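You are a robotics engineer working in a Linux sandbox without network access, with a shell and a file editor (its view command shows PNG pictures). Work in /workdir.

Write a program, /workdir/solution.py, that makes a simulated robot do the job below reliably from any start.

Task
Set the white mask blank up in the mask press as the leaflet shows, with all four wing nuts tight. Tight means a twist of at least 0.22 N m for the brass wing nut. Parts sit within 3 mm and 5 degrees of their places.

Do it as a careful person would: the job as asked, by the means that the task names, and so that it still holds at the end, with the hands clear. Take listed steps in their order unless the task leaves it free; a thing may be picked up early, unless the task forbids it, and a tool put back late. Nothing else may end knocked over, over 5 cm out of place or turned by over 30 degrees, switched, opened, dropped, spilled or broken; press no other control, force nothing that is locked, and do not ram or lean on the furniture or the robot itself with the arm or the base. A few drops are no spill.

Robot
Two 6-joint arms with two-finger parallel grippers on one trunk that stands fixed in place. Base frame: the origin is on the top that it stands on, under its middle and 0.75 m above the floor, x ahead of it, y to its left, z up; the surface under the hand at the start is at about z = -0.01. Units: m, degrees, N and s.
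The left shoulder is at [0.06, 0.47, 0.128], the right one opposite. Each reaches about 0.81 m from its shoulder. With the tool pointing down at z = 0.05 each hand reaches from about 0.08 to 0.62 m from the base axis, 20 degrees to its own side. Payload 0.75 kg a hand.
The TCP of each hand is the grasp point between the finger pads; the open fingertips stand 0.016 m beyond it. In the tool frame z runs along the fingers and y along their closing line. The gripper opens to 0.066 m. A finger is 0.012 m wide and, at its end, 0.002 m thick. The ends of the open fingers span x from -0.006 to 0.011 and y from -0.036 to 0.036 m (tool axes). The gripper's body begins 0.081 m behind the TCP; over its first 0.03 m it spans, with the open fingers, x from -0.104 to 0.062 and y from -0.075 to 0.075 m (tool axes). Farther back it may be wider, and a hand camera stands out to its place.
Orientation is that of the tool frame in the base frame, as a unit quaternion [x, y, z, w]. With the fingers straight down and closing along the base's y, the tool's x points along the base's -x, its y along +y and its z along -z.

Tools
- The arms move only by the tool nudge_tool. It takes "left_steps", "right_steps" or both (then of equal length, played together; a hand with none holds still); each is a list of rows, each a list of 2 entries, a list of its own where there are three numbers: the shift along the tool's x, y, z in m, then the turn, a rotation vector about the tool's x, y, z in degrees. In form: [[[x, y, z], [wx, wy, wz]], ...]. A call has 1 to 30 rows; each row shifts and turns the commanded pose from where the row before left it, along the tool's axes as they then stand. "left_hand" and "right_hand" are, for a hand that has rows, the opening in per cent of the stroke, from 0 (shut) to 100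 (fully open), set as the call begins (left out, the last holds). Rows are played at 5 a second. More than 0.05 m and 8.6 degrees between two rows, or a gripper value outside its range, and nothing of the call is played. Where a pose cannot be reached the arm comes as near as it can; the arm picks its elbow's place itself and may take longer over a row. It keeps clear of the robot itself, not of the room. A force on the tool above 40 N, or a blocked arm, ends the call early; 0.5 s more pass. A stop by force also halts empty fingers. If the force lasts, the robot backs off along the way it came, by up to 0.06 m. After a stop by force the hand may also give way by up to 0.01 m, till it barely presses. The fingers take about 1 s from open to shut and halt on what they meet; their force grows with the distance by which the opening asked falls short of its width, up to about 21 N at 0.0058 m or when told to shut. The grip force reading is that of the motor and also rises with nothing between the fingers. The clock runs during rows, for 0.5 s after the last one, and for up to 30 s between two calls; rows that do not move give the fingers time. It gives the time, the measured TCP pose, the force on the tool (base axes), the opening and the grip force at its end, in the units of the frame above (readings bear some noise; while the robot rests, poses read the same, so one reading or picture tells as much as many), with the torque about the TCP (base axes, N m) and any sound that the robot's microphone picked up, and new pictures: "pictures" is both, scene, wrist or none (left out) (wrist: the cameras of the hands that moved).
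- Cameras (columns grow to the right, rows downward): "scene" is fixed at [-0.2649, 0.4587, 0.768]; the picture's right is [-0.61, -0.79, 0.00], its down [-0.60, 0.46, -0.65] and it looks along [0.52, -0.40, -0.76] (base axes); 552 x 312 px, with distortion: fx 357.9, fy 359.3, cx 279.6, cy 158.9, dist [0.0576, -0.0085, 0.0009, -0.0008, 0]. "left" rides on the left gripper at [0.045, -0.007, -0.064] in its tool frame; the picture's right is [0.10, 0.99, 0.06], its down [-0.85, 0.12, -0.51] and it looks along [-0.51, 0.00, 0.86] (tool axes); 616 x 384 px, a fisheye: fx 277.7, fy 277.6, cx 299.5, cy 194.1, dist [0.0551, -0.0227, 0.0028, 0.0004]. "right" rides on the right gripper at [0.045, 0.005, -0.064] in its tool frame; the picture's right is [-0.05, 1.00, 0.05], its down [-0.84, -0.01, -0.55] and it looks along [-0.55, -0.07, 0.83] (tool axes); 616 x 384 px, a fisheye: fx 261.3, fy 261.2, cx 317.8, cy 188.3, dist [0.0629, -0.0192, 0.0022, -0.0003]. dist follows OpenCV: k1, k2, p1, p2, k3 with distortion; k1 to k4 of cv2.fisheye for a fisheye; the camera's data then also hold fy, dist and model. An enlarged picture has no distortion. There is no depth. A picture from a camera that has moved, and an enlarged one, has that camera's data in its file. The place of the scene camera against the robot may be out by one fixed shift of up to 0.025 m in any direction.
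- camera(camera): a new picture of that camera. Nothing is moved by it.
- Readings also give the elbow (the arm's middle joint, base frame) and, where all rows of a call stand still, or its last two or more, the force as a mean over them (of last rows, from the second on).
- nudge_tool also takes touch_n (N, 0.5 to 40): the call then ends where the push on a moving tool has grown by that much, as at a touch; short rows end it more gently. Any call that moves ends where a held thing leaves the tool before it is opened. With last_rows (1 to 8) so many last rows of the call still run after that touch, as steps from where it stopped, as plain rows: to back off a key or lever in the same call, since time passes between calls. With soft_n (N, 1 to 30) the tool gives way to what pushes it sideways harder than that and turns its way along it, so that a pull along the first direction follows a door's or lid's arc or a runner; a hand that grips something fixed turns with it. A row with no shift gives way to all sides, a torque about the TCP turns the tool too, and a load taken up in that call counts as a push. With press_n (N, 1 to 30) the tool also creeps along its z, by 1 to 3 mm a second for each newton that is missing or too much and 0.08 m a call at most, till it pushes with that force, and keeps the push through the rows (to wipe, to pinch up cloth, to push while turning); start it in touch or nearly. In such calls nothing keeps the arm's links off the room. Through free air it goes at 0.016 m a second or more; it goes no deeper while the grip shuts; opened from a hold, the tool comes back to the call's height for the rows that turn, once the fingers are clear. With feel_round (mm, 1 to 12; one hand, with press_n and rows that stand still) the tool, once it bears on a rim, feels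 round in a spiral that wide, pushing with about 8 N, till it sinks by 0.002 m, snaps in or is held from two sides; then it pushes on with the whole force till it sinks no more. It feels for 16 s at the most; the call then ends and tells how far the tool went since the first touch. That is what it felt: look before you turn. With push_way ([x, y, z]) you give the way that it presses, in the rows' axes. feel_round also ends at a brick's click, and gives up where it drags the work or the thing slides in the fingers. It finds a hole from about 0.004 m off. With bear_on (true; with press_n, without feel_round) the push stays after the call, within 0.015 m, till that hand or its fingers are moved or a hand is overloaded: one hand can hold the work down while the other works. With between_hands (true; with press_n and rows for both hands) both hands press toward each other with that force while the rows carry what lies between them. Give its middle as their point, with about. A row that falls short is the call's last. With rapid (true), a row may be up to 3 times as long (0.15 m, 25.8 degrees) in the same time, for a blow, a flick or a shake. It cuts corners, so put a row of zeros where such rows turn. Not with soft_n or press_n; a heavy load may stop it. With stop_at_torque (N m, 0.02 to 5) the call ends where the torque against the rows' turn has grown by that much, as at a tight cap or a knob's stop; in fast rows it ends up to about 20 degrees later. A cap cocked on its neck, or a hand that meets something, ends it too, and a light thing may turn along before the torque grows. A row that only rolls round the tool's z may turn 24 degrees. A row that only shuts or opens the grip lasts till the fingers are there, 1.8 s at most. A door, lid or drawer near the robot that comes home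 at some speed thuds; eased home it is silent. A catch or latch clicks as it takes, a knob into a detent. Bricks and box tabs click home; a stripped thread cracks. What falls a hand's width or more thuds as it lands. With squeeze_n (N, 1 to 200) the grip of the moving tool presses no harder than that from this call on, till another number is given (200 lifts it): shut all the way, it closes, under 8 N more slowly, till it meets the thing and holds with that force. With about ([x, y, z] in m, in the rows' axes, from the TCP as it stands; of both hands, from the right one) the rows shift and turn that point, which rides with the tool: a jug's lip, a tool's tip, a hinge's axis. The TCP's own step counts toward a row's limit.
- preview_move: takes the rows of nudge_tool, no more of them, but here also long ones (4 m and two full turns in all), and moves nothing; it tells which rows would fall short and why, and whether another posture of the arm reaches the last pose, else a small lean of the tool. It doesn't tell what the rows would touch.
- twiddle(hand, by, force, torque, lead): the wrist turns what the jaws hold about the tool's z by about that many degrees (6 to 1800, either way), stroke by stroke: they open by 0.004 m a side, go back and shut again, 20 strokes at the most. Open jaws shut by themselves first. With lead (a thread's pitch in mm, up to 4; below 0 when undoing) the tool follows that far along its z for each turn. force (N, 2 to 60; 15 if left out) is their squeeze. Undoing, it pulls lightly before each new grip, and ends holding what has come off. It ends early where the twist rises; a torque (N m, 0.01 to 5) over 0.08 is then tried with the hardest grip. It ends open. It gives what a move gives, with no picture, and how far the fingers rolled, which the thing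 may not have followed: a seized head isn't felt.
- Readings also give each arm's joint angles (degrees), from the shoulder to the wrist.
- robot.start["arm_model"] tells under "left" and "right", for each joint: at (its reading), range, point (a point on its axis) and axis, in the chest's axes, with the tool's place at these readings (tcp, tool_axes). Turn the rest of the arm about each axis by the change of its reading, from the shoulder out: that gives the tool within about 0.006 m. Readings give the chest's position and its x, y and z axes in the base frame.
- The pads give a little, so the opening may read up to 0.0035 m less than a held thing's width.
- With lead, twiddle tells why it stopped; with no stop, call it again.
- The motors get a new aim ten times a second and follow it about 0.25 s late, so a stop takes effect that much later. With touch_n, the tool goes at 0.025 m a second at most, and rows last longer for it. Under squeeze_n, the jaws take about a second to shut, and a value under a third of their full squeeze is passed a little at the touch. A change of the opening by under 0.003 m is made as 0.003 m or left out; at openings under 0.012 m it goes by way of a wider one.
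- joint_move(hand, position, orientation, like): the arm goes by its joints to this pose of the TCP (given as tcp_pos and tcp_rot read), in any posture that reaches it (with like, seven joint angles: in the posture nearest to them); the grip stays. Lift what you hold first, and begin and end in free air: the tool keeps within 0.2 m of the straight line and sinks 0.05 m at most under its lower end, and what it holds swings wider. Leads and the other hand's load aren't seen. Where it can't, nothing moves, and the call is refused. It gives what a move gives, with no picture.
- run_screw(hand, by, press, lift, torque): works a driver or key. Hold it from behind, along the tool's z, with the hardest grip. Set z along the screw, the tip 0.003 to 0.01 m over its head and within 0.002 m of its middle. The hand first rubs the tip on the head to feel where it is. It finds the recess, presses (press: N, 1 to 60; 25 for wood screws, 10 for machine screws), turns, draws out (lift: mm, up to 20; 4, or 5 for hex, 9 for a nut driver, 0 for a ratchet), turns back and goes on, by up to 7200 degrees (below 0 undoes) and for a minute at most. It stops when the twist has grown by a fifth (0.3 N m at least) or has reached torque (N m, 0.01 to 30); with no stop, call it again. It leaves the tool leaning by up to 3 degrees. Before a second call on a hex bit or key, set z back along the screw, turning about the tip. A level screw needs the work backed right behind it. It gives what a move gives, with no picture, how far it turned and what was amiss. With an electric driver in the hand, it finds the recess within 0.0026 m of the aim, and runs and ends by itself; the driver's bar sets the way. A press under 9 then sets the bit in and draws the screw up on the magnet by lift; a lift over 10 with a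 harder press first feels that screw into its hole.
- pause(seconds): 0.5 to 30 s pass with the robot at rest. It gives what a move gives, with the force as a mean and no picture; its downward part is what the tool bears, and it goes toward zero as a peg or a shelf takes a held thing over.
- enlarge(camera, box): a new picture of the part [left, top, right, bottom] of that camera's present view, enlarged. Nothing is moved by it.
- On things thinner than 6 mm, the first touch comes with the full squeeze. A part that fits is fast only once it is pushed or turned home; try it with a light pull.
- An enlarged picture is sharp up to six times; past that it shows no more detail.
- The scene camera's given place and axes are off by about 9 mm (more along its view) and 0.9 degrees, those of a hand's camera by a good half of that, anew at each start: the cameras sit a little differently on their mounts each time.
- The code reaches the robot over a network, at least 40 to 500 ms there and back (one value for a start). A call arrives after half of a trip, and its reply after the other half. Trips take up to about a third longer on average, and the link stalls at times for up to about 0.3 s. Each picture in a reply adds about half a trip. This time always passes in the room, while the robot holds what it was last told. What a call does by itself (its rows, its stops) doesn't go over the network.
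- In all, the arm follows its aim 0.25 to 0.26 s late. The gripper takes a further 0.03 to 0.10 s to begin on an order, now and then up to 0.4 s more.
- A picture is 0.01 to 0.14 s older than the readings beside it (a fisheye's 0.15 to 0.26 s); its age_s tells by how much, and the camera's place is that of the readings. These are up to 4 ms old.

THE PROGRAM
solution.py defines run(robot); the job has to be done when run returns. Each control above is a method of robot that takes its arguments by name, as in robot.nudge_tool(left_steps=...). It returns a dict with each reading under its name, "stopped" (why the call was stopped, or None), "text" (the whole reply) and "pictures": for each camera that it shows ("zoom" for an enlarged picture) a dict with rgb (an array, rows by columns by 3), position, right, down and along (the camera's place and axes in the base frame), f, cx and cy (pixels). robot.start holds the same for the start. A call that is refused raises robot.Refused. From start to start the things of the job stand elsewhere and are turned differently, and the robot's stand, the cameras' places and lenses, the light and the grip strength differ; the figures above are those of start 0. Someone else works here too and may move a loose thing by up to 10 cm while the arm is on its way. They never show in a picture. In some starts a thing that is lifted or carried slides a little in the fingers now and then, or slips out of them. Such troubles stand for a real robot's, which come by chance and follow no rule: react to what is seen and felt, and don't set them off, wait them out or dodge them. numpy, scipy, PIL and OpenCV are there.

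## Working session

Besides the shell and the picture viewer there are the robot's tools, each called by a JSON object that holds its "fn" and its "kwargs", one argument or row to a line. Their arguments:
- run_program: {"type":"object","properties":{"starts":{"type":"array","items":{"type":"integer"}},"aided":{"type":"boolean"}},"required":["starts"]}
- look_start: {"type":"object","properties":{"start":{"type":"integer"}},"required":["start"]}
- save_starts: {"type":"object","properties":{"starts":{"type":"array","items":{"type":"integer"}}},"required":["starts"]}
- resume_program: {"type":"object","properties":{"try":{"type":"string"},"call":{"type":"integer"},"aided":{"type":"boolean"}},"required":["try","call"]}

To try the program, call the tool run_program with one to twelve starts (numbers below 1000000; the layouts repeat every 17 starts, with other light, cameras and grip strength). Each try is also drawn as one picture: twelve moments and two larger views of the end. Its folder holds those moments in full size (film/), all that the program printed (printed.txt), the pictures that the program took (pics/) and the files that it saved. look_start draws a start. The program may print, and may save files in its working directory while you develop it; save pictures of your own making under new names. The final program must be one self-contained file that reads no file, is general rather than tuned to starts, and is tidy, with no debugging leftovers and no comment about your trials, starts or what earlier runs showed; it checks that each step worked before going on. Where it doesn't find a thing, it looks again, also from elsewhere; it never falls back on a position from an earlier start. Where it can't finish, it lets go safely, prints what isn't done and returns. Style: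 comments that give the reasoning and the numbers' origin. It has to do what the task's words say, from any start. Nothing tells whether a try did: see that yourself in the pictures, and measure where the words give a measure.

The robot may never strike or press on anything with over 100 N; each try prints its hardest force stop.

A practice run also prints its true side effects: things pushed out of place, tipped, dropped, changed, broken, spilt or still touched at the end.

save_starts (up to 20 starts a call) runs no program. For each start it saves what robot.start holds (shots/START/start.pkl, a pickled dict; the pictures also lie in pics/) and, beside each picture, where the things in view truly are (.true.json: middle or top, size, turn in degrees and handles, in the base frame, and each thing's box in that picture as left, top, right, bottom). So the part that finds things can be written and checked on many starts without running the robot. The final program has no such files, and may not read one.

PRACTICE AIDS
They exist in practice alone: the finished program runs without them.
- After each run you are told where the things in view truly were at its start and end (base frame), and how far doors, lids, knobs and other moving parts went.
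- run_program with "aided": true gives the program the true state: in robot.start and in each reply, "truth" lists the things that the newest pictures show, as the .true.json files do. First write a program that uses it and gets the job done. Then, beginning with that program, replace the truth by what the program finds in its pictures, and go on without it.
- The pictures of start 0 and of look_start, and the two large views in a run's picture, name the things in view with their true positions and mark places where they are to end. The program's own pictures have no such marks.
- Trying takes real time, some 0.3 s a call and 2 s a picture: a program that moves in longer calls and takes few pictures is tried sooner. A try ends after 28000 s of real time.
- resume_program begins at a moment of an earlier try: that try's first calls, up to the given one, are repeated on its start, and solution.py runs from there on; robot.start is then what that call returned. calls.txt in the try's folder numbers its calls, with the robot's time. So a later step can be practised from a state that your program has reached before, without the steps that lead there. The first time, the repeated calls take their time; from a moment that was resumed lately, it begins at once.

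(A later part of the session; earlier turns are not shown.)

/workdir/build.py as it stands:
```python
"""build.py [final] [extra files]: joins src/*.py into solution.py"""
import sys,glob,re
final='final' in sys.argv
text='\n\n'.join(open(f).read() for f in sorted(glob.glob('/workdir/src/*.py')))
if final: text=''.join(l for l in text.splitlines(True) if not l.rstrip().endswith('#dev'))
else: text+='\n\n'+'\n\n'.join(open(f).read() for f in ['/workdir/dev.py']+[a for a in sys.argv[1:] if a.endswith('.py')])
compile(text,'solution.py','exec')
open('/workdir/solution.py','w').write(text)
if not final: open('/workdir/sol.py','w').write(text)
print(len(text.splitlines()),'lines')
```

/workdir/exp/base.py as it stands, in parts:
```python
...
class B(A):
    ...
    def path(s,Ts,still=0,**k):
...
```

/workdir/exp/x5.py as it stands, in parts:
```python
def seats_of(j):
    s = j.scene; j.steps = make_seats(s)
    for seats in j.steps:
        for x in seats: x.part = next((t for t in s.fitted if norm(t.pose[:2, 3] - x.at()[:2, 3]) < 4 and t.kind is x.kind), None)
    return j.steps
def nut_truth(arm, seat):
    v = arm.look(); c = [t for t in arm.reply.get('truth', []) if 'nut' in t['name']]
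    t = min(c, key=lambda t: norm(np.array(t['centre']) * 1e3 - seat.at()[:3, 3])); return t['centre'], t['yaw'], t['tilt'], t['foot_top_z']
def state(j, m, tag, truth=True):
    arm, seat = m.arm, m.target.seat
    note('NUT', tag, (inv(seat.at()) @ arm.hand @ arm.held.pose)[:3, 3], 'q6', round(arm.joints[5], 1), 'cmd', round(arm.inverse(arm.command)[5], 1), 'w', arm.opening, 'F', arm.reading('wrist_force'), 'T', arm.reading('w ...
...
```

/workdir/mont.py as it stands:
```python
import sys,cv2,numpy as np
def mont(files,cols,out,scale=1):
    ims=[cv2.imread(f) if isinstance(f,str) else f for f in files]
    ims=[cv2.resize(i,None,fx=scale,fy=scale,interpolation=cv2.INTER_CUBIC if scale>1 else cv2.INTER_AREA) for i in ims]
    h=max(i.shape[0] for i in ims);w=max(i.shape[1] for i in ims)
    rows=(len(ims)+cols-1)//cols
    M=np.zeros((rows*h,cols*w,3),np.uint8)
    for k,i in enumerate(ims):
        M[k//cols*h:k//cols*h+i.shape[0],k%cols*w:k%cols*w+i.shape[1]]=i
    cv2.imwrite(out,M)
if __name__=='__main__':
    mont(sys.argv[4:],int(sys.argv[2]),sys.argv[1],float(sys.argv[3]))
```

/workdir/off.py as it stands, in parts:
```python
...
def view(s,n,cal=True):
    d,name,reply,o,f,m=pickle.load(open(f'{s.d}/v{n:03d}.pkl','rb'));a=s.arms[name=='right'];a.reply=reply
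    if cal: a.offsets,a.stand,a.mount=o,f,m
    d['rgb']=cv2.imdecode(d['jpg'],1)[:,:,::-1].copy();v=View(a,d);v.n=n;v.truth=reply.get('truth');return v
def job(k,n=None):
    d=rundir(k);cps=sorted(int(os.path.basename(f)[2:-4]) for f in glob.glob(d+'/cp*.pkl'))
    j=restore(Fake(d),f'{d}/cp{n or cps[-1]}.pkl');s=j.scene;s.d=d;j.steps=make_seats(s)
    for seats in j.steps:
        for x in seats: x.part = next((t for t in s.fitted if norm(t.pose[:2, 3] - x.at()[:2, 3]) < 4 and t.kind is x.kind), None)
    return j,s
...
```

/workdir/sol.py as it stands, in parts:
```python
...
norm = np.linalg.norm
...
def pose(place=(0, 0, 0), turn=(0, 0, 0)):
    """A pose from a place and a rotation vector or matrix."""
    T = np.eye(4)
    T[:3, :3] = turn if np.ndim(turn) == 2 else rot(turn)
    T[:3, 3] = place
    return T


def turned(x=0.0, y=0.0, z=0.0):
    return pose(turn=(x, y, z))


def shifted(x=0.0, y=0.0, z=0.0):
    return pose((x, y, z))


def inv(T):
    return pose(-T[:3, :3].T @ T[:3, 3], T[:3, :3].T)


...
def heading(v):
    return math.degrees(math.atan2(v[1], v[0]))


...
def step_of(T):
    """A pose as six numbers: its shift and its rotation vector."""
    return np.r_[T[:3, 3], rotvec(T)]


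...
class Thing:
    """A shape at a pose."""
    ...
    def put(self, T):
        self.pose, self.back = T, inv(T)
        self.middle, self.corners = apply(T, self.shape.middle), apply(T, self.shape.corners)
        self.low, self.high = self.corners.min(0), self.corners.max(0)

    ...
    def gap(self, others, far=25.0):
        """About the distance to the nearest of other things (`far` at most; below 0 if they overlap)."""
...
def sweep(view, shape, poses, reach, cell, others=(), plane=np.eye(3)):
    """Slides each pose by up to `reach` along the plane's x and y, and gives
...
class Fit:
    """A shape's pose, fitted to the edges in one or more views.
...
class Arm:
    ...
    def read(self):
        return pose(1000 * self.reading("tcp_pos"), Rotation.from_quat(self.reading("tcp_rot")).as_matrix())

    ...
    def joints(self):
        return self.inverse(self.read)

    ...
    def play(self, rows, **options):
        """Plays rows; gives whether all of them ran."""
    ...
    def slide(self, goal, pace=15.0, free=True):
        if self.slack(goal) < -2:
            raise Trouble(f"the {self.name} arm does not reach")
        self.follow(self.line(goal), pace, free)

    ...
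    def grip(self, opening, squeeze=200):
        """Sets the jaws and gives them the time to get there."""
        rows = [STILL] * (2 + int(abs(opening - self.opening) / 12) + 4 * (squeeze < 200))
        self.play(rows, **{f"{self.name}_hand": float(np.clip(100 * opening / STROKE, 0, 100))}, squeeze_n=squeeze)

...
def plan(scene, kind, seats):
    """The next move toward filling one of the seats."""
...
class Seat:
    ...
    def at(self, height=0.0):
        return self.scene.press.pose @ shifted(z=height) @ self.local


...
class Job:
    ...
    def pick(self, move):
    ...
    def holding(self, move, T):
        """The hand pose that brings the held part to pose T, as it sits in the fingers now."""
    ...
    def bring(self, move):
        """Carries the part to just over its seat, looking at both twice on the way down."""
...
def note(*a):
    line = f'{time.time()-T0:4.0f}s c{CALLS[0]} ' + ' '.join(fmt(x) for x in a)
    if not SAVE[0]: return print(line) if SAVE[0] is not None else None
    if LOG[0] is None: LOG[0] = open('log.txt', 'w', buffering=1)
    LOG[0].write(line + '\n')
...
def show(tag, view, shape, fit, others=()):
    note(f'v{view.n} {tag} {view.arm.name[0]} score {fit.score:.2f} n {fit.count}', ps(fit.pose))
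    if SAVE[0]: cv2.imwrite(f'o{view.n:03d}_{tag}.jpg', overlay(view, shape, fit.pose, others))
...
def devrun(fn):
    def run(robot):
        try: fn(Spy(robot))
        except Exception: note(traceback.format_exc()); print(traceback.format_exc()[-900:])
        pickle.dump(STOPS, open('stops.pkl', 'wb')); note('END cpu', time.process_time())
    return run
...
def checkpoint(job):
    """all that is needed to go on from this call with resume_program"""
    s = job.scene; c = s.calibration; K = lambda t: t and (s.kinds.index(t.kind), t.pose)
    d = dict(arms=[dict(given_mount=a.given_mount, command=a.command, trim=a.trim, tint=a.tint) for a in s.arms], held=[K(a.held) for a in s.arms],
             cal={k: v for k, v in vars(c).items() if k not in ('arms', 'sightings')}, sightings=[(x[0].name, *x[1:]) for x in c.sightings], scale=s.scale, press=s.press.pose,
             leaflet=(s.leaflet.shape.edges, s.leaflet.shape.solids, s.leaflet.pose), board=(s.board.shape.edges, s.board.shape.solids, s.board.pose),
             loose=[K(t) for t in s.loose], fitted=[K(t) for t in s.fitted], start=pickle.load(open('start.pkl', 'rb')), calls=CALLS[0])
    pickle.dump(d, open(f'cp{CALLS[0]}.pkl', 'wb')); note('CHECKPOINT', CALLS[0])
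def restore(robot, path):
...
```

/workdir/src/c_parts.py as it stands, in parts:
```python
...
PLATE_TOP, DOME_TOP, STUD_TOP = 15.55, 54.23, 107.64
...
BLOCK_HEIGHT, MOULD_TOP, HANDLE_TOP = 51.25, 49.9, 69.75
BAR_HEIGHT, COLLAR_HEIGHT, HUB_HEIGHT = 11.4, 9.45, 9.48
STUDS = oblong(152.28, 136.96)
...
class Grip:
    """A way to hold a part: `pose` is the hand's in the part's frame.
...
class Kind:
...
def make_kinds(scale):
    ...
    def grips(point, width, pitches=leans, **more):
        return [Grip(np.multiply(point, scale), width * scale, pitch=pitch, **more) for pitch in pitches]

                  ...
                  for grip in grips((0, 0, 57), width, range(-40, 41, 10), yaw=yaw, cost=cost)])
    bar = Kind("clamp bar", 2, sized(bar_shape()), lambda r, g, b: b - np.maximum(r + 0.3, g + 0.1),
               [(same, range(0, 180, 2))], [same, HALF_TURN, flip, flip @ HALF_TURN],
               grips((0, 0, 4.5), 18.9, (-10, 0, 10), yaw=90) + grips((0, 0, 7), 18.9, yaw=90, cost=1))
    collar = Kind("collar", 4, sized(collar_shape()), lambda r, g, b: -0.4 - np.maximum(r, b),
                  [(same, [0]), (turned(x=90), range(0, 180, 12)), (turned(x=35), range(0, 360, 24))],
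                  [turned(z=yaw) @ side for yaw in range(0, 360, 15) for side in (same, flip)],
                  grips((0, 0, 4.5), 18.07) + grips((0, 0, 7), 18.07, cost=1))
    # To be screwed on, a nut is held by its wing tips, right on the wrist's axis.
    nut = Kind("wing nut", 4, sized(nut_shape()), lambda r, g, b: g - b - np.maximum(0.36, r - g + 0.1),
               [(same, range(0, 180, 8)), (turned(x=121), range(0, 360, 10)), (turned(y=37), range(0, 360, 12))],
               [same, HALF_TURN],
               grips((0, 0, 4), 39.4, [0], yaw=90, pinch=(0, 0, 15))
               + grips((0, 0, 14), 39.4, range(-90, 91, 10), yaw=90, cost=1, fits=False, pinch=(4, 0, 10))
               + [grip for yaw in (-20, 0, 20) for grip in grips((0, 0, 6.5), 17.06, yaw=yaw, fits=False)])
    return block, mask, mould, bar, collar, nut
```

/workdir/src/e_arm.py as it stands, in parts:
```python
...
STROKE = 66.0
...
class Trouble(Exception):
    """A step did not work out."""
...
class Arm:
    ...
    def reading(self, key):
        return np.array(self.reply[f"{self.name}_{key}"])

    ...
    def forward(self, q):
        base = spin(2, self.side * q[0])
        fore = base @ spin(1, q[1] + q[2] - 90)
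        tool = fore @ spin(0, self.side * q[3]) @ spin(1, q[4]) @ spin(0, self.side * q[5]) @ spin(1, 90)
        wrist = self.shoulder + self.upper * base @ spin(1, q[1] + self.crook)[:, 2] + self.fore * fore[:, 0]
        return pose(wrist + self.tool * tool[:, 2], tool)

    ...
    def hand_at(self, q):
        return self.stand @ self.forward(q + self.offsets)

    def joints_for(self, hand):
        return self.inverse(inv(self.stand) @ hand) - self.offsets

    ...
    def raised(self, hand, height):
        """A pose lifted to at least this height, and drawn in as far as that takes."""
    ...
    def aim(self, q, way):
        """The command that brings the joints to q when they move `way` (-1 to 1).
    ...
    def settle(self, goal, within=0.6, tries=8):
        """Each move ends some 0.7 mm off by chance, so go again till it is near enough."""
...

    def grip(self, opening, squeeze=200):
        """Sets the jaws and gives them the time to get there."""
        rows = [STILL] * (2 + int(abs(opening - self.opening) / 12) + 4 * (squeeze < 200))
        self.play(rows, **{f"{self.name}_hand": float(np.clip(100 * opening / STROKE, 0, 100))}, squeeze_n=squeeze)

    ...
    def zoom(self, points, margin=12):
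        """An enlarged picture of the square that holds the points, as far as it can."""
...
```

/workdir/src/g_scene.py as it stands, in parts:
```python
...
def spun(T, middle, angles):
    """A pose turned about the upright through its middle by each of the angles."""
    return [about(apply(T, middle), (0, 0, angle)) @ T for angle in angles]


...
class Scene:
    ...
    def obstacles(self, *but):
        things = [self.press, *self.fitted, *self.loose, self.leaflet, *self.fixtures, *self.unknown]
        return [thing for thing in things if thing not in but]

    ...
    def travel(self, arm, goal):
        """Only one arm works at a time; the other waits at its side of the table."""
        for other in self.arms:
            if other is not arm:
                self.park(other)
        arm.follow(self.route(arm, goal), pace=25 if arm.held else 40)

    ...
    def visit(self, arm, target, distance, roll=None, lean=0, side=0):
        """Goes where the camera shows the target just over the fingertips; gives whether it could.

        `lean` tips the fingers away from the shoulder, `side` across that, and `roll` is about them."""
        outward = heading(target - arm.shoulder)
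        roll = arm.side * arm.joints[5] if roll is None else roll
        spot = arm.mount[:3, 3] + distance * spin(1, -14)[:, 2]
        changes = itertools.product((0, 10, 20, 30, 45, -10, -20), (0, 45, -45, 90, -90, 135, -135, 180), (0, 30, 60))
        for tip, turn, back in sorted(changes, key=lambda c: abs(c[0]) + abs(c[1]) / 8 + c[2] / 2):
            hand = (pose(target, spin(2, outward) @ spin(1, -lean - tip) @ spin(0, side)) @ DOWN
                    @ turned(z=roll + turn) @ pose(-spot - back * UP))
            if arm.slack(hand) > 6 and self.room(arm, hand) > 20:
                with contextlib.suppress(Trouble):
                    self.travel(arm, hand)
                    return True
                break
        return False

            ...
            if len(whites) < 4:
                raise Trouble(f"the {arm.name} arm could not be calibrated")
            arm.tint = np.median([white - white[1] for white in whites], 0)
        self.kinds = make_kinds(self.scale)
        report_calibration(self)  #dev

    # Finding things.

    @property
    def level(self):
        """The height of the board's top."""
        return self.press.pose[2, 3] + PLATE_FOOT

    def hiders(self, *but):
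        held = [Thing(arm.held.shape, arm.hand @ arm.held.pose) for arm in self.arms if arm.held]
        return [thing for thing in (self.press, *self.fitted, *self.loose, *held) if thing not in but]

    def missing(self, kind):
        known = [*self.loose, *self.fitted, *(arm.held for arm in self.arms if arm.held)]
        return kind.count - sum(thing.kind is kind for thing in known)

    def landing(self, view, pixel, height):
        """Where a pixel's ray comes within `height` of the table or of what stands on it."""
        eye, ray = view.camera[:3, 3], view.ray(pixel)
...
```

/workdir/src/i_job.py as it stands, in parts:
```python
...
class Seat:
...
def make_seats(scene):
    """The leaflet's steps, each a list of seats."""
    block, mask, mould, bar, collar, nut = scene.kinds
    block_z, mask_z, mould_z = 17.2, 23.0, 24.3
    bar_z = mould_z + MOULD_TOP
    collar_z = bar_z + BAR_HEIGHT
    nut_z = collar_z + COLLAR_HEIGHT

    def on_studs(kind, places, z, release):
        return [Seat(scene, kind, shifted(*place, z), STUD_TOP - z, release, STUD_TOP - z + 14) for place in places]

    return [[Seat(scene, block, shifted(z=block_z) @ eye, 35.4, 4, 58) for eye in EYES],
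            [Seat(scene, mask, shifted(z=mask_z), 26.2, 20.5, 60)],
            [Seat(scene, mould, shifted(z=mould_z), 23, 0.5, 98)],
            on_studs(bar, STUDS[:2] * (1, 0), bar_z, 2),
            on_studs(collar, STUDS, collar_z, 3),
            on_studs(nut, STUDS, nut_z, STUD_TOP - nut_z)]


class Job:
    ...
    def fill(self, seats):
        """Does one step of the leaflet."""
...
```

```bash
cd /workdir && cat > tmp/t.py <<'E'
from off import *
j,s=job('020_start9');ims=[]
for n in range(7,30):
    if os.path.exists(f'{s.d}/v{n:03d}.pkl'):
        v=view(s,n);print(n,v.lens is None)
        if n in (7,11,15,16,17,18,19): ims.append(cv2.resize(v.rgb[:,:,::-1],(500,500)) if v.lens is None else cv2.resize(v.rgb[80:280,210:410,::-1],(500,500),interpolation=cv2.INTER_CUBIC))
mont(ims,4,'tmp/a.png')
E
./py tmp/t.py | tr '\n' ' '; sed -n '/c518/,/c519/p' runs/020*/log.txt | cut -c1-300; tail -12 runs/020*/calls.txt
```

```text
7 False 8 False 9 False 10 False 11 False 12 False 13 False 14 False 15 False 16 True 17 False 18 False 19 False  457s c518 time_s: 635.7
left_tcp_pos: [0.1815, 0.0671, 0.118]
left_tcp_rot: [0.496, 0.868, 0.02, -0.001]
left_wrist_force: [-1.0, 5.3, -0.2]
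left_mean force: [-1.17, 5.86, -0.03]
left_wrist_torque: [-0.19, -0.03, -0.02]
left_width: 0.0158
left_gripper_force: 15.7
left_joint angles: [74.0, 15.6, 0.0, 90.5, -1.6, 75.5, 14.8]
left_elbow: [0.0981, 0.3371, 0.4009]
right_tcp_pos: [0.2749, -0.4637, 0.2177]
right_tcp_rot: [0.024, 1.0, 0.018, 0.0]
right_wrist_force: [6.3, 0.2, 2.7]
right_mean force: [5.67, 0.38, 3
 461s c519 NUT twiddle 90 [ 1.94  1.42 -3.41] q6 14.90 cmd 76.80 w 15.80 F [-1.   5.3 -0.2] T [-0.19 -0.03 -0.02] ([0.178, 0.068, 0.119], -89.0, 0, [0.109, 0.13])
512 585.5 s nudge_tool
513 586.2 s nudge_tool
514 587.2 s nudge_tool
515 588.0 s nudge_tool
516 588.8 s nudge_tool
517 588.9 s enlarge
518 635.7 s twiddle
519 636.5 s nudge_tool
520 673.8 s twiddle
521 675.1 s nudge_tool
522 707.1 s twiddle
523 707.9 s nudge_tool
```

View /workdir/tmp/a.png

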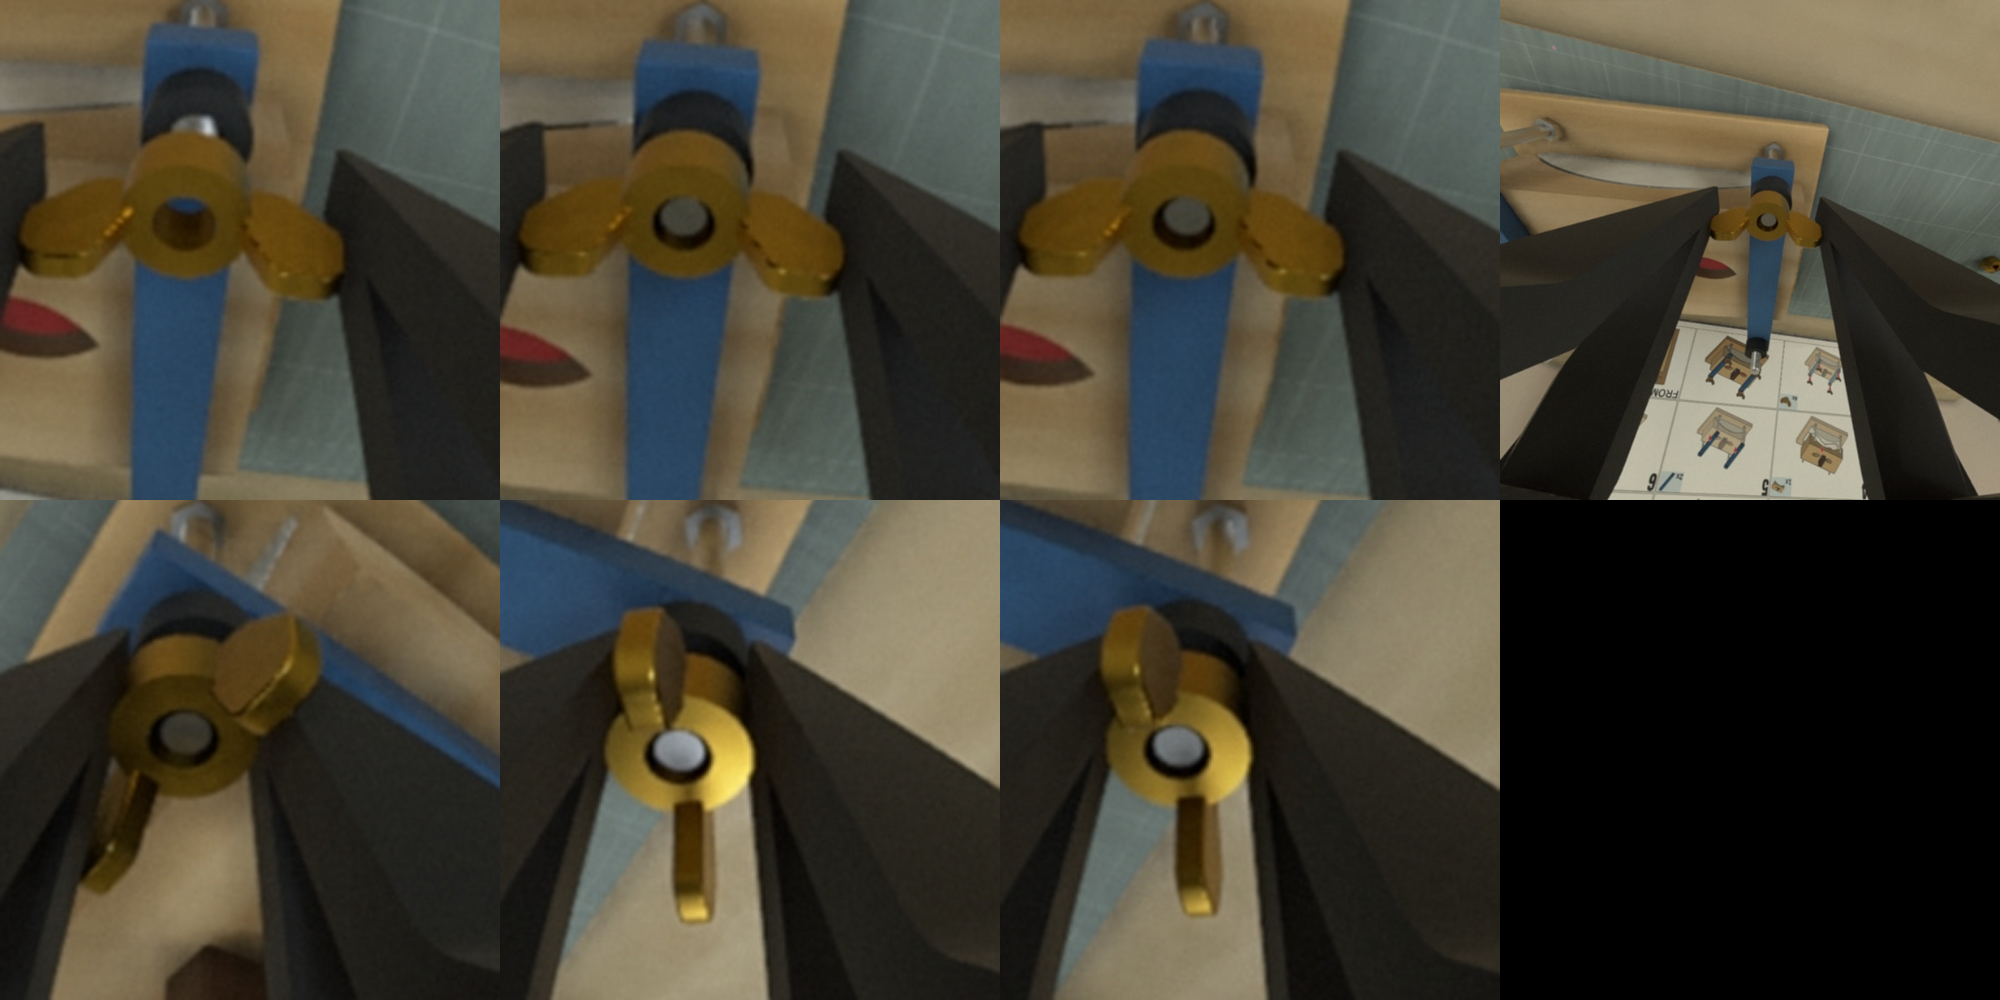

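```bash
cd /workdir
python3 - <<'E'
s=open('exp/x5.py').read()
s=s[:s.index('def x5')]+'''def roll(arm, by, step=22.5, **k):
    n = math.ceil(abs(by) / step); ok = arm.play([[[0, 0, 0], [0, 0, by / n]]] * n, **k)
    if not ok: note('STOPPED', arm.reply['stopped'])
    return ok
def x5(robot):
    j = restore(robot, '/workdir/runs/019_start9/cp474.pkl'); s = j.scene; seats = seats_of(j)[5]
    m = plan(s, seats[0].kind, seats); j.pick(m); j.bring(m); arm, seat = m.arm, m.target.seat
    for h in (9, 6, 3.5): arm.slide(j.holding(m, seat.at(h)), 3, free=False)
    state(j, m, 'down'); note('side', arm.side)
    ok = roll(arm, 150 - arm.side * arm.joints[5], stop_at_torque=0.12); state(j, m, 'first')
    for k in range(12):
        if not ok: break
        arm.grip(50); roll(arm, -180); state(j, m, 'back', False); arm.grip(0); state(j, m, 'grip', False)
        ok = roll(arm, 180, stop_at_torque=0.12); state(j, m, 'stroke')
    for k in range(16):
        roll(arm, 2); state(j, m, 'creep', k % 3 == 0)
    note([t for t in arm.reply['truth'] if 'mask press' in t['name']])
run = devrun(x5)
'''
open('exp/x5.py','w').write(s)
E
python3 build.py exp/x5.py
```

```text
1813 lines
```

{"fn": "resume_program", "kwargs": {
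  "try": "019_start9",
  "call": 474,
  "aided": true
}}

```text
start 9: the program ran to its end; ended at 712 s after 109 calls; force stops 0; side effects: mp nut0 is still touched; picture: runs/021_start9/film.png
truly, at the start (base frame, m): mask press middle [0.253, 0.0, 0.062], turned -84.0 degrees; red eye block middle [0.245, 0.196, 0.033], turned -100.0 degrees; red eye block middle [0.257, 0.411, 0.024], turned 161.0 degrees; white mask blank middle [0.326, 0.23, 0.03], turned 93.0 degrees; wooden top mould middle [0.306, -0.254, 0.042], turned -84.0 degrees; blue clamp bar middle [0.216, -0.28, 0.013], turned -162.0 degrees; blue clamp bar middle [0.126, -0.29, 0.011], turned -159.0 degrees; black collar middle [0.126, 0.273, 0.004], turned 96.0 degrees; black collar middle [0.198, 0.285, 0.013], turned -54.0 degrees; black collar middle [0.122, 0.351, 0.004], turned 130.0 degrees; black collar middle [0.358, 0.405, 0.004], turned 126.0 degrees; brass wing nut middle [0.231, 0.256, 0.018], turned -168.0 degrees; brass wing nut middle [0.249, 0.321, 0.018], turned 86.0 degrees; brass wing nut middle [0.192, 0.404, 0.009], turned -102.0 degrees; brass wing nut middle [0.126, -0.15, 0.009], turned 160.0 degrees; press leaflet middle [0.549, 0.071, 0.132], turned -91.0 degrees
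truly, at the end (base frame, m): mask press middle [0.253, 0.001, 0.062], turned -84.0 degrees; red eye block middle [0.245, 0.037, 0.052], turned -94.0 degrees; red eye block middle [0.252, -0.036, 0.052], turned 105.0 degrees; wooden top mould middle [0.252, 0.002, 0.07], turned -85.0 degrees; blue clamp bar middle [0.26, -0.073, 0.09], turned -84.0 degrees; blue clamp bar middle [0.245, 0.077, 0.093], turned -84.0 degrees; black collar middle [0.192, -0.08, 0.099], turned 10.0 degrees; black collar middle [0.313, 0.083, 0.111], turned 73.0 degrees; black collar middle [0.326, -0.067, 0.101], turned 41.0 degrees; black collar middle [0.177, 0.07, 0.097], turned 177.0 degrees; brass wing nut middle [0.178, 0.07, 0.112], turned -109.0 degrees; brass wing nut middle [0.249, 0.321, 0.018], turned 86.0 degrees; brass wing nut middle [0.192, 0.404, 0.009], turned -102.0 degrees; brass wing nut middle [0.126, -0.15, 0.009], turned 160.0 degrees; press project board middle [0.268, -0.003, 0.003], turned -90.0 degrees; press leaflet middle [0.549, 0.071, 0.132], turned -91.0 degrees
   !! stop stopped in row 7 (left hand): the torque grew by the amount asked; the commanded pose is now the measured one []
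```

```bash
cd /workdir && grep "NUT\|STOP\|SOUND\|side\|mask press" runs/021*/log.txt | sed 's/  */ /g' | cut -c1-200
```

```text
 32s c504 NUT down [-0.25 0.06 4.6 ] q6 76.20 cmd 76.10 w 38.20 F [-0.4 0.5 4.2] T [0.14 0. 0.02] ([0.178, 0.068, 0.119], -84.0, 0, [0.109, 0.129])
 32s c504 side -1.00
 52s c506 NUT first [ 0.13 -0.15 3.71] q6 -149.90 cmd -150.10 w 38.20 F [-0.9 0.7 2.6] T [ 0.22 -0.06 0.12] ([0.178, 0.068, 0.119], 51.0, 0, [0.108, 0.129])
 55s c508 NUT back [0.39 0.78 2. ] q6 28.90 cmd 29.90 w 50.00 F [-0.1 0.4 2.1] T [-0.05 0.05 -0.13] 
 62s c509 NUT grip [0.23 0.25 0.08] q6 29.50 cmd 29.90 w 36.40 F [ 1.2 -4.9 1.3] T [ 0.05 0.15 -0.09] 
 80s c511 NUT stroke [-0.53 -0.8 -0.71] q6 -150.00 cmd -150.10 w 36.00 F [ 0. -4.8 2.9] T [ 0.27 -0.13 0.15] ([0.178, 0.068, 0.118], -129.0, 0, [0.108, 0.128])
 84s c513 NUT back [-0.23 0.39 -0.83] q6 28.80 cmd 29.90 w 50.00 F [ 0.3 -0.1 0. ] T [ 0.02 -0.04 -0.14] 
 90s c514 NUT grip [ 0.1 0.18 -0.82] q6 29.30 cmd 29.90 w 36.00 F [ 1.7 -2.3 1.1] T [ 0.16 0.01 -0.18] 
 109s c516 NUT stroke [-0.58 -0.39 -1.51] q6 -149.80 cmd -150.10 w 36.00 F [ 1.4 -7.1 1.1] T [ 0.27 -0.12 0.13] ([0.178, 0.068, 0.117], 51.0, 0, [0.107, 0.128])
 113s c518 NUT back [-0.39 0.29 -1.62] q6 28.70 cmd 29.90 w 50.00 F [-0.4 0.4 -0.5] T [-0.09 -0.01 -0.13] 
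 120s c519 NUT grip [-0.41 0.26 -1.62] q6 29.20 cmd 29.90 w 36.00 F [-0.8 -1.4 -0.7] T [ 0. -0.01 -0.18] 
 139s c521 NUT stroke [-0.62 -0.48 -2.22] q6 -149.50 cmd -150.10 w 36.00 F [-0.1 -3.2 2.6] T [ 0.26 -0.2 0.16] ([0.178, 0.068, 0.117], -128.0, 0, [0.107, 0.127])
 142s c523 NUT back [-1.6 0.42 -2.24] q6 28.80 cmd 29.90 w 50.00 F [-2.1 5.3 -1.7] T [-0.08 -0.07 -0.13] 
 148s c524 NUT grip [-0.23 0.29 -2.23] q6 29.40 cmd 29.90 w 36.00 F [ 0. 0.7 -0.1] T [-0.16 -0.06 -0.11] 
 165s c526 NUT stroke [-1.18 -0.64 -2.92] q6 -149.60 cmd -150.10 w 36.00 F [ 0.4 -4.7 -0.8] T [ 0.34 -0.19 0.11] ([0.178, 0.068, 0.116], 53.0, 0, [0.106, 0.126])
 168s c528 NUT back [-1.43 0.1 -3.24] q6 29.10 cmd 29.90 w 50.00 F [-1.2 2.8 -1.5] T [-0.07 -0.06 -0.16] 
 173s c529 NUT grip [-1.1 -0.37 -3.24] q6 29.40 cmd 29.90 w 36.00 F [ 1. -2.3 0.1] T [ 0.1 0.14 -0.13] 
 194s c531 NUT stroke [-1.76 0.25 -3.74] q6 -149.70 cmd -150.10 w 35.60 F [-1.2 2. -0.5] T [ 0.12 -0.28 0.15] ([0.178, 0.069, 0.116], -126.0, 0, [0.106, 0.126])
 197s c533 NUT back [-1.6 -0.11 -3.75] q6 29.00 cmd 29.90 w 49.70 F [-1. 2.1 -2.6] T [-0.11 0.07 -0.08] 
 203s c534 NUT grip [-1.54 0.43 -3.75] q6 29.60 cmd 29.90 w 36.00 F [ 1.6 -4.7 0.1] T [0.16 0.01 0.02] 
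 219s c536 NUT stroke [-2.24 -0.62 -4.14] q6 -149.70 cmd -150.10 w 35.60 F [-0.4 0.3 -0.5] T [ 0.39 -0.25 0.14] ([0.178, 0.069, 0.115], 55.0, 0, [0.105, 0.126])
 223s c538 NUT back [-1.84 -0. -4.05] q6 28.90 cmd 29.90 w 49.70 F [ 0.8 2. -2.6] T [-0.1 0.04 -0.12] 
 228s c539 NUT grip [-1.35 0.31 -4.05] q6 29.50 cmd 29.90 w 36.00 F [ 1.4 -3.3 0.5] T [ 0.17 -0.01 0.03] 
 244s c541 NUT stroke [-2.51 -0.63 -4.83] q6 -149.70 cmd -150.10 w 35.60 F [-0.6 0.7 -0.5] T [ 0.36 -0.23 0.16] ([0.178, 0.069, 0.115], -125.0, 0, [0.105, 0.125])
 247s c543 NUT back [-1.23 -0.02 -4.95] q6 28.70 cmd 29.90 w 49.70 F [ 0.3 -1.2 -1.6] T [ 0.12 -0.06 -0.14] 
 253s c544 NUT grip [-1.45 0.39 -4.95] q6 29.40 cmd 29.90 w 35.60 F [-1.8 3. 0.2] T [ 0.02 -0.2 -0.08] 
 269s c546 NUT stroke [-2.65 -0.54 -5.43] q6 -149.90 cmd -150.10 w 35.60 F [-1.3 4.9 -1.2] T [ 0.13 -0.32 0.16] ([0.178, 0.069, 0.114], 56.0, 0, [0.104, 0.124])
 273s c548 NUT back [ 0.18 0.56 -4.34] q6 29.10 cmd 29.90 w 49.70 F [ 2. -5.5 0.6] T [ 0.09 0.06 -0.13] 
 279s c549 NUT grip [-0.84 1.2 -4.35] q6 29.70 cmd 29.90 w 36.00 F [0.9 0.9 0.7] T [-0.03 -0.11 -0.02] 
 302s c551 NUT stroke [-3.6 -1.31 -5.23] q6 -149.80 cmd -150.10 w 36.00 F [-0.6 -0.9 0.4] T [ 0.3 -0.07 0.2 ] ([0.178, 0.069, 0.113], -123.0, 0, [0.103, 0.124])
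 306s c553 NUT back [-1.06 0.14 -5.05] q6 28.60 cmd 29.90 w 50.00 F [ 0.9 -1.3 -2.7] T [ 0.01 -0.08 -0.16] 
 312s c554 NUT grip [-1.35 0.69 -5.06] q6 29.10 cmd 29.90 w 36.00 F [ 1.1 -2.3 -0.4] T [ 0.11 -0.01 -0.18] 
 329s c556 NUT stroke [-2.76 -0.63 -5.23] q6 -149.70 cmd -150.10 w 36.00 F [-1. 2.2 -0.7] T [ 0.16 -0.19 0.14] ([0.178, 0.069, 0.113], 57.0, 0, [0.103, 0.123])
 333s c558 NUT back [-2.13 0.34 -5.16] q6 28.80 cmd 29.90 w 50.00 F [ 0.8 -0.3 -4.5] T [-0.1 0.06 -0.1 ] 
 339s c559 NUT grip [-1.93 0.18 -5.16] q6 29.40 cmd 29.90 w 36.40 F [ 0.7 -2.1 0. ] T [0.1 0.05 0.01] 
 353s c560 STOPPED stopped in row 7 (left hand): the torque grew by the amount asked; the commanded pose is now the measured one
 356s c561 NUT stroke [-2.52 -0.43 -5.85] q6 -107.50 cmd -107.10 w 36.00 F [ 0.6 -2. -0.6] T [-0.01 -0.03 -0.25] ([0.178, 0.07, 0.112], -78.0, 0, [0.102, 0.122])
 361s c563 NUT creep [-2.53 -0.47 -5.94] q6 -108.50 cmd -109.10 w 36.00 F [ 1.2 -2.5 0.7] T [0.06 0.04 0.21] ([0.178, 0.07, 0.112], -79.0, 0, [0.102, 0.122])
 363s c564 NUT creep [-2.46 -0.47 -5.94] q6 -110.50 cmd -111.10 w 36.00 F [-0.4 -1.6 -0.5] T [ 0.08 -0.05 0.2 ] 
 365s c565 NUT creep [-2.48 -0.47 -5.94] q6 -112.10 cmd -113.10 w 36.00 F [ 0.1 -1.8 -0.2] T [0.05 0.05 0.23] 
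 370s c567 NUT creep [-2.51 -0.46 -5.94] q6 -114.30 cmd -115.10 w 36.00 F [ 0.6 -1.5 0.8] T [0.26 0. 0.28] ([0.178, 0.07, 0.112], -85.0, 0, [0.102, 0.122])
 373s c568 NUT creep [-2.55 -0.49 -5.94] q6 -116.30 cmd -117.10 w 36.00 F [-0.5 -1.9 0.7] T [ 0.19 -0.05 0.2 ] 
 375s c569 NUT creep [-2.58 -0.48 -6.04] q6 -118.50 cmd -119.10 w 36.00 F [-0.4 -2.3 -0.5] T [ 0.27 -0.1 0.19] 
 380s c571 NUT creep [-2.6 -0.47 -6.04] q6 -120.10 cmd -121.10 w 36.00 F [ 0.4 -2.9 0.5] T [ 0.26 -0.03 0.2 ] ([0.178, 0.07, 0.112], -91.0, 0, [0.102, 0.122])
 383s c572 NUT creep [-2.63 -0.45 -6.04] q6 -122.40 cmd -123.10 w 36.00 F [ 0.6 -6.5 2.2] T [ 0.2 -0.05 0.2 ] 
 385s c573 NUT creep [-2.7 -0.44 -6.15] q6 -124.20 cmd -125.10 w 36.00 F [-0.3 -3. 0. ] T [ 0.24 -0.03 0.24] 
 390s c575 NUT creep [-2.68 -0.43 -6.14] q6 -126.20 cmd -127.10 w 36.00 F [ 0.2 -2. 0.6] T [ 0.27 -0.06 0.23] ([0.178, 0.07, 0.112], -97.0, 0, [0.102, 0.122])
 393s c576 NUT creep [-2.71 -0.41 -6.14] q6 -128.30 cmd -129.10 w 36.00 F [-0.7 -2.2 0. ] T [ 0.23 -0.03 0.21] 
 395s c577 NUT creep [-2.75 -0.43 -6.14] q6 -130.50 cmd -131.10 w 36.00 F [-0.3 -3.4 1.8] T [ 0.22 -0.07 0.21] 
 399s c579 NUT creep [-2.67 -0.43 -6.14] q6 -132.00 cmd -133.10 w 36.00 F [-0.6 -2.6 0.7] T [ 0.25 -0.06 0.21] ([0.178, 0.07, 0.112], -103.0, 0, [0.102, 0.122])
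 402s c580 NUT creep [-2.71 -0.45 -6.24] q6 -134.30 cmd -135.10 w 36.00 F [ 2. -5.3 -0.2] T [ 0.21 -0.11 0.2 ] 
 404s c581 NUT creep [-2.74 -0.43 -6.24] q6 -136.40 cmd -137.10 w 36.00 F [-0.4 -2.6 1. ] T [ 0.29 -0.09 0.19] 
 409s c583 NUT creep [-2.71 -0.38 -6.24] q6 -138.40 cmd -139.10 w 36.00 F [-0.1 -2.8 0.2] T [ 0.24 -0.14 0.2 ] ([0.178, 0.07, 0.112], -109.0, 0, [0.102, 0.122])
 409s c583 [{'name': 'mask press', 'centre': [0.253, 0.001, 0.062], 'size': [0.222, 0.173, 0.109], 'yaw': -84.0, 'tilt': 0, 'foot_top_z': [0.008, 0.117]}]
```

```bash
cd /workdir
python3 - <<'E'
p='src/c_parts.py';s=open(p).read()
s=s.replace('''    # To be screwed on, a nut is held by its wing tips, right on the wrist's axis.
''','')
s=s.replace('''               grips((0, 0, 4), 39.4, [0], yaw=90, pinch=(0, 0, 15))
               + grips((0, 0, 14), 39.4, range(-90, 91, 10), yaw=90, cost=1, fits=False, pinch=(4, 0, 10))
               + [grip for yaw in (-20, 0, 20) for grip in grips((0, 0, 6.5), 17.06, yaw=yaw, fits=False)])''',
'''               grips((0, 0, 14), WINGSPAN, range(-90, 91, 10), yaw=90, pinch=(3, 0, 7))
               + [grip for yaw in (-20, 0, 20) for grip in grips((0, 0, 6), 17.06, yaw=yaw, cost=1)])''')
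s=s.replace("BAR_HEIGHT, COLLAR_HEIGHT, HUB_HEIGHT = 11.4, 9.45, 9.48","BAR_HEIGHT, COLLAR_HEIGHT, HUB_HEIGHT, WINGSPAN = 11.4, 9.45, 9.48, 39.4")
open(p,'w').write(s)
p='src/e_arm.py';s=open(p).read()
s=s.replace('''    def grip(self, opening, squeeze=200):''','''    def relax(self, push=0.0):
        """Takes the friction's allowance out of the command: with it, the hand would creep or lean on what it grips."""
        step = step_of(inv(self.command) @ self.forward(self.aim(self.joints, 0)) @ shifted(z=push))
        self.play([[(step[:3] / 1000).tolist(), step[3:].tolist()]])

    def roll(self, angle, pace=23.0, **options):
        """Turns the wrist alone; clockwise, seen from above, is positive."""
        count = math.ceil(abs(angle) / pace + 1e-9)
        return self.play([[[0, 0, 0], [0, 0, angle / count]]] * count, **options)

    def grip(self, opening, squeeze=200):''')
s=s.replace('''    @property
    def hand(self):
        return self.hand_at(self.joints)
''','''    @property
    def hand(self):
        return self.hand_at(self.joints)

    @property
    def rolled(self):
        return self.side * self.joints[5]
''')
open(p,'w').write(s)
p='src/g_scene.py';s=open(p).read()
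s=s.replace("arm.side * arm.joints[5] if roll","arm.rolled if roll")
open(p,'w').write(s)
p='src/i_job.py';s=open(p).read()
s=s.replace("on_studs(nut, STUDS, nut_z, STUD_TOP - nut_z)]","on_studs(nut, STUDS, nut_z + THREAD, 1)]")
open(p,'w').write(s)
import os;os.rename('src/i_job.py','src/j_job.py')
E
cat > src/i_nuts.py <<'E'
# ---------------------------------------------------------------------------
# Turning a wing nut: the jaws take its wing tips, right on the wrist's axis,
# for half a turn at a time.
# ---------------------------------------------------------------------------

PITCH = 1.25                           # of an M8 thread
THREAD = 5.2                           # a nut that is slipped on stops this far over its collar


class Wrench:
    """An arm at work on one nut."""

    def __init__(self, scene, seat):
        self.scene, self.seat, self.nut = scene, seat, seat.part
        self.grip = Grip((0, 0, 2.5), WINGSPAN * scene.scale, yaw=90, pinch=(0, 0, 15))
        self.open = self.grip.width + 14
        _, self.arm, self.end = max(((self.merit(arm, end), arm, end) for arm in scene.arms for end in range(30, 161, 10)),
                                    key=lambda choice: choice[0])

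    def merit(self, arm, end):
        """How well an arm does strokes that end at this roll: the hand's bracket swings wide."""
        hands = [self.hand(arm, roll) for roll in np.linspace(end - 195, end, 9)]
        slack = min(map(arm.slack, hands))
        return slack if slack < 0 else min(slack, 25) + 4 * min(Thing(arm.palm, hand).gap(self.scene.obstacles()) for hand in hands)

    def hand(self, arm, roll):
        """The hand round the nut, at a roll of the wrist."""
        hand = self.nut.pose @ self.grip.pose
        return hand @ turned(z=roll - arm.side * arm.joints_for(hand)[5])

    @property
    def start(self):
        """The roll at which the jaws meet the wings, 15 to 195 degrees before the stroke's end."""
        wings = self.arm.side * self.arm.joints_for(self.nut.pose @ self.grip.pose)[5]
        return self.end - 15 - (self.end - 15 - wings) % 180

    def sight(self):
        """Measures where the nut is and how its wings stand."""
        scene, nut = self.scene, self.nut
        view = self.arm.zoom(nut.corners, 40)
        T = sweep(view, nut.shape, spun(nut.pose, nut.shape.middle, range(0, 180, 5)), 8, nut.kind.cell)[0][1]
        fit = Fit([view], nut.shape, T, 2, (3, 3, 3, 0.05, 0.05, 5))
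        show('nut', view, nut.shape, fit)  #dev
        note('  nut at', step_of(inv(self.seat.at()) @ fit.pose))  #dev
        if fit.score < 0.6:
            raise Trouble("a wing nut is not on its stud")
        nut.put(fit.pose)

    def approach(self):
        arm = self.arm
        arm.grip(STROKE)
        hand = self.hand(arm, self.start)
        self.scene.travel(arm, arm.raised(hand, hand[2, 3] + 30))
        self.sight()
        arm.slide(shifted(z=2) @ self.hand(arm, self.start), 8)

    def take(self):
        arm = self.arm
        arm.roll(self.start - arm.rolled)
        self.sight()
        goal = self.hand(arm, self.start)
        miss = step_of(inv(goal) @ arm.hand)
        note('  take miss', miss)  #dev
        if norm(miss / (1, 1.5, 3, 3, 3, 4)) > 1:
            arm.settle(goal, 0.9, 4)
        arm.relax()
        arm.grip(0)

    def release(self):
        arm = self.arm
        self.nut.put(pose(self.nut.pose[:3, 3], (0, 0, heading(arm.hand[:3, 1]))))
        arm.grip(self.open)

    def leave(self):
        self.arm.slide(self.arm.raised(self.arm.hand, self.arm.hand[2, 3] + 35), 8)

    def run_down(self, angle):
        arm = self.arm
        self.approach()
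        while angle > 20:
            self.take()
            stroke = min(angle, self.end - arm.rolled)
            free = arm.roll(stroke, stop_at_torque=0.2)
            note('NUT stroke', stroke, arm.opening, arm.reading('wrist_force'), arm.reading('wrist_torque'))  #dev
            self.release()
            angle = angle - stroke if free else 0
        self.leave()
E
python3 - <<'E'
s=open('/workdir/exp/x5.py').read()
s=s[:s.index('def state')]+'''def x6(robot):
    j = restore(robot, '/workdir/runs/019_start9/cp474.pkl'); s = j.scene; seats = seats_of(j)[5]
    j.fill(seats)
    for seat in seats:
        w = Wrench(s, seat); note('NUT', w.arm.name, w.end); w.run_down(3.7 * 360); note('NUT truth', str(nut_truth(w.arm, seat)))
    checkpoint(j)
run = devrun(x6)
'''
open('/workdir/exp/x6.py','w').write(s)
E
python3 build.py exp/x6.py
```

```text
1900 lines
```

{"fn": "resume_program", "kwargs": {
  "try": "019_start9",
  "call": 474,
  "aided": true
}}

```text
start 9: the program ran to its end; ended at 1116 s after 424 calls; force stops 0; side effects: none; picture: runs/022_start9/film.png
truly, at the start (base frame, m): mask press middle [0.253, 0.0, 0.062], turned -84.0 degrees; red eye block middle [0.245, 0.196, 0.033], turned -100.0 degrees; red eye block middle [0.257, 0.411, 0.024], turned 161.0 degrees; white mask blank middle [0.326, 0.23, 0.03], turned 93.0 degrees; wooden top mould middle [0.306, -0.254, 0.042], turned -84.0 degrees; blue clamp bar middle [0.216, -0.28, 0.013], turned -162.0 degrees; blue clamp bar middle [0.126, -0.29, 0.011], turned -159.0 degrees; black collar middle [0.126, 0.273, 0.004], turned 96.0 degrees; black collar middle [0.198, 0.285, 0.013], turned -54.0 degrees; black collar middle [0.122, 0.351, 0.004], turned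 130.0 degrees; black collar middle [0.358, 0.405, 0.004], turned 126.0 degrees; brass wing nut middle [0.231, 0.256, 0.018], turned -168.0 degrees; brass wing nut middle [0.249, 0.321, 0.018], turned 86.0 degrees; brass wing nut middle [0.192, 0.404, 0.009], turned -102.0 degrees; brass wing nut middle [0.126, -0.15, 0.009], turned 160.0 degrees; press leaflet middle [0.549, 0.071, 0.132], turned -91.0 degrees
truly, at the end (base frame, m): mask press middle [0.252, 0.002, 0.062], turned -85.0 degrees; red eye block middle [0.245, 0.038, 0.052], turned -94.0 degrees; red eye block middle [0.252, -0.036, 0.052], turned 105.0 degrees; wooden top mould middle [0.253, 0.002, 0.069], turned -85.0 degrees; blue clamp bar middle [0.26, -0.072, 0.089], turned -85.0 degrees; blue clamp bar middle [0.246, 0.077, 0.089], turned -84.0 degrees; black collar middle [0.193, -0.08, 0.099], turned 10.0 degrees; black collar middle [0.312, 0.082, 0.099], turned 73.0 degrees; black collar middle [0.327, -0.067, 0.099], turned 41.0 degrees; black collar middle [0.179, 0.071, 0.099], turned 176.0 degrees; brass wing nut middle [0.178, 0.07, 0.115], turned -149.0 degrees; brass wing nut middle [0.313, 0.083, 0.115], turned 29.0 degrees; brass wing nut middle [0.327, -0.067, 0.115], turned -149.0 degrees; brass wing nut middle [0.192, -0.079, 0.115], turned 30.0 degrees; press project board middle [0.268, -0.003, 0.003], turned -90.0 degrees; press leaflet middle [0.549, 0.071, 0.132], turned -91.0 degrees
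```

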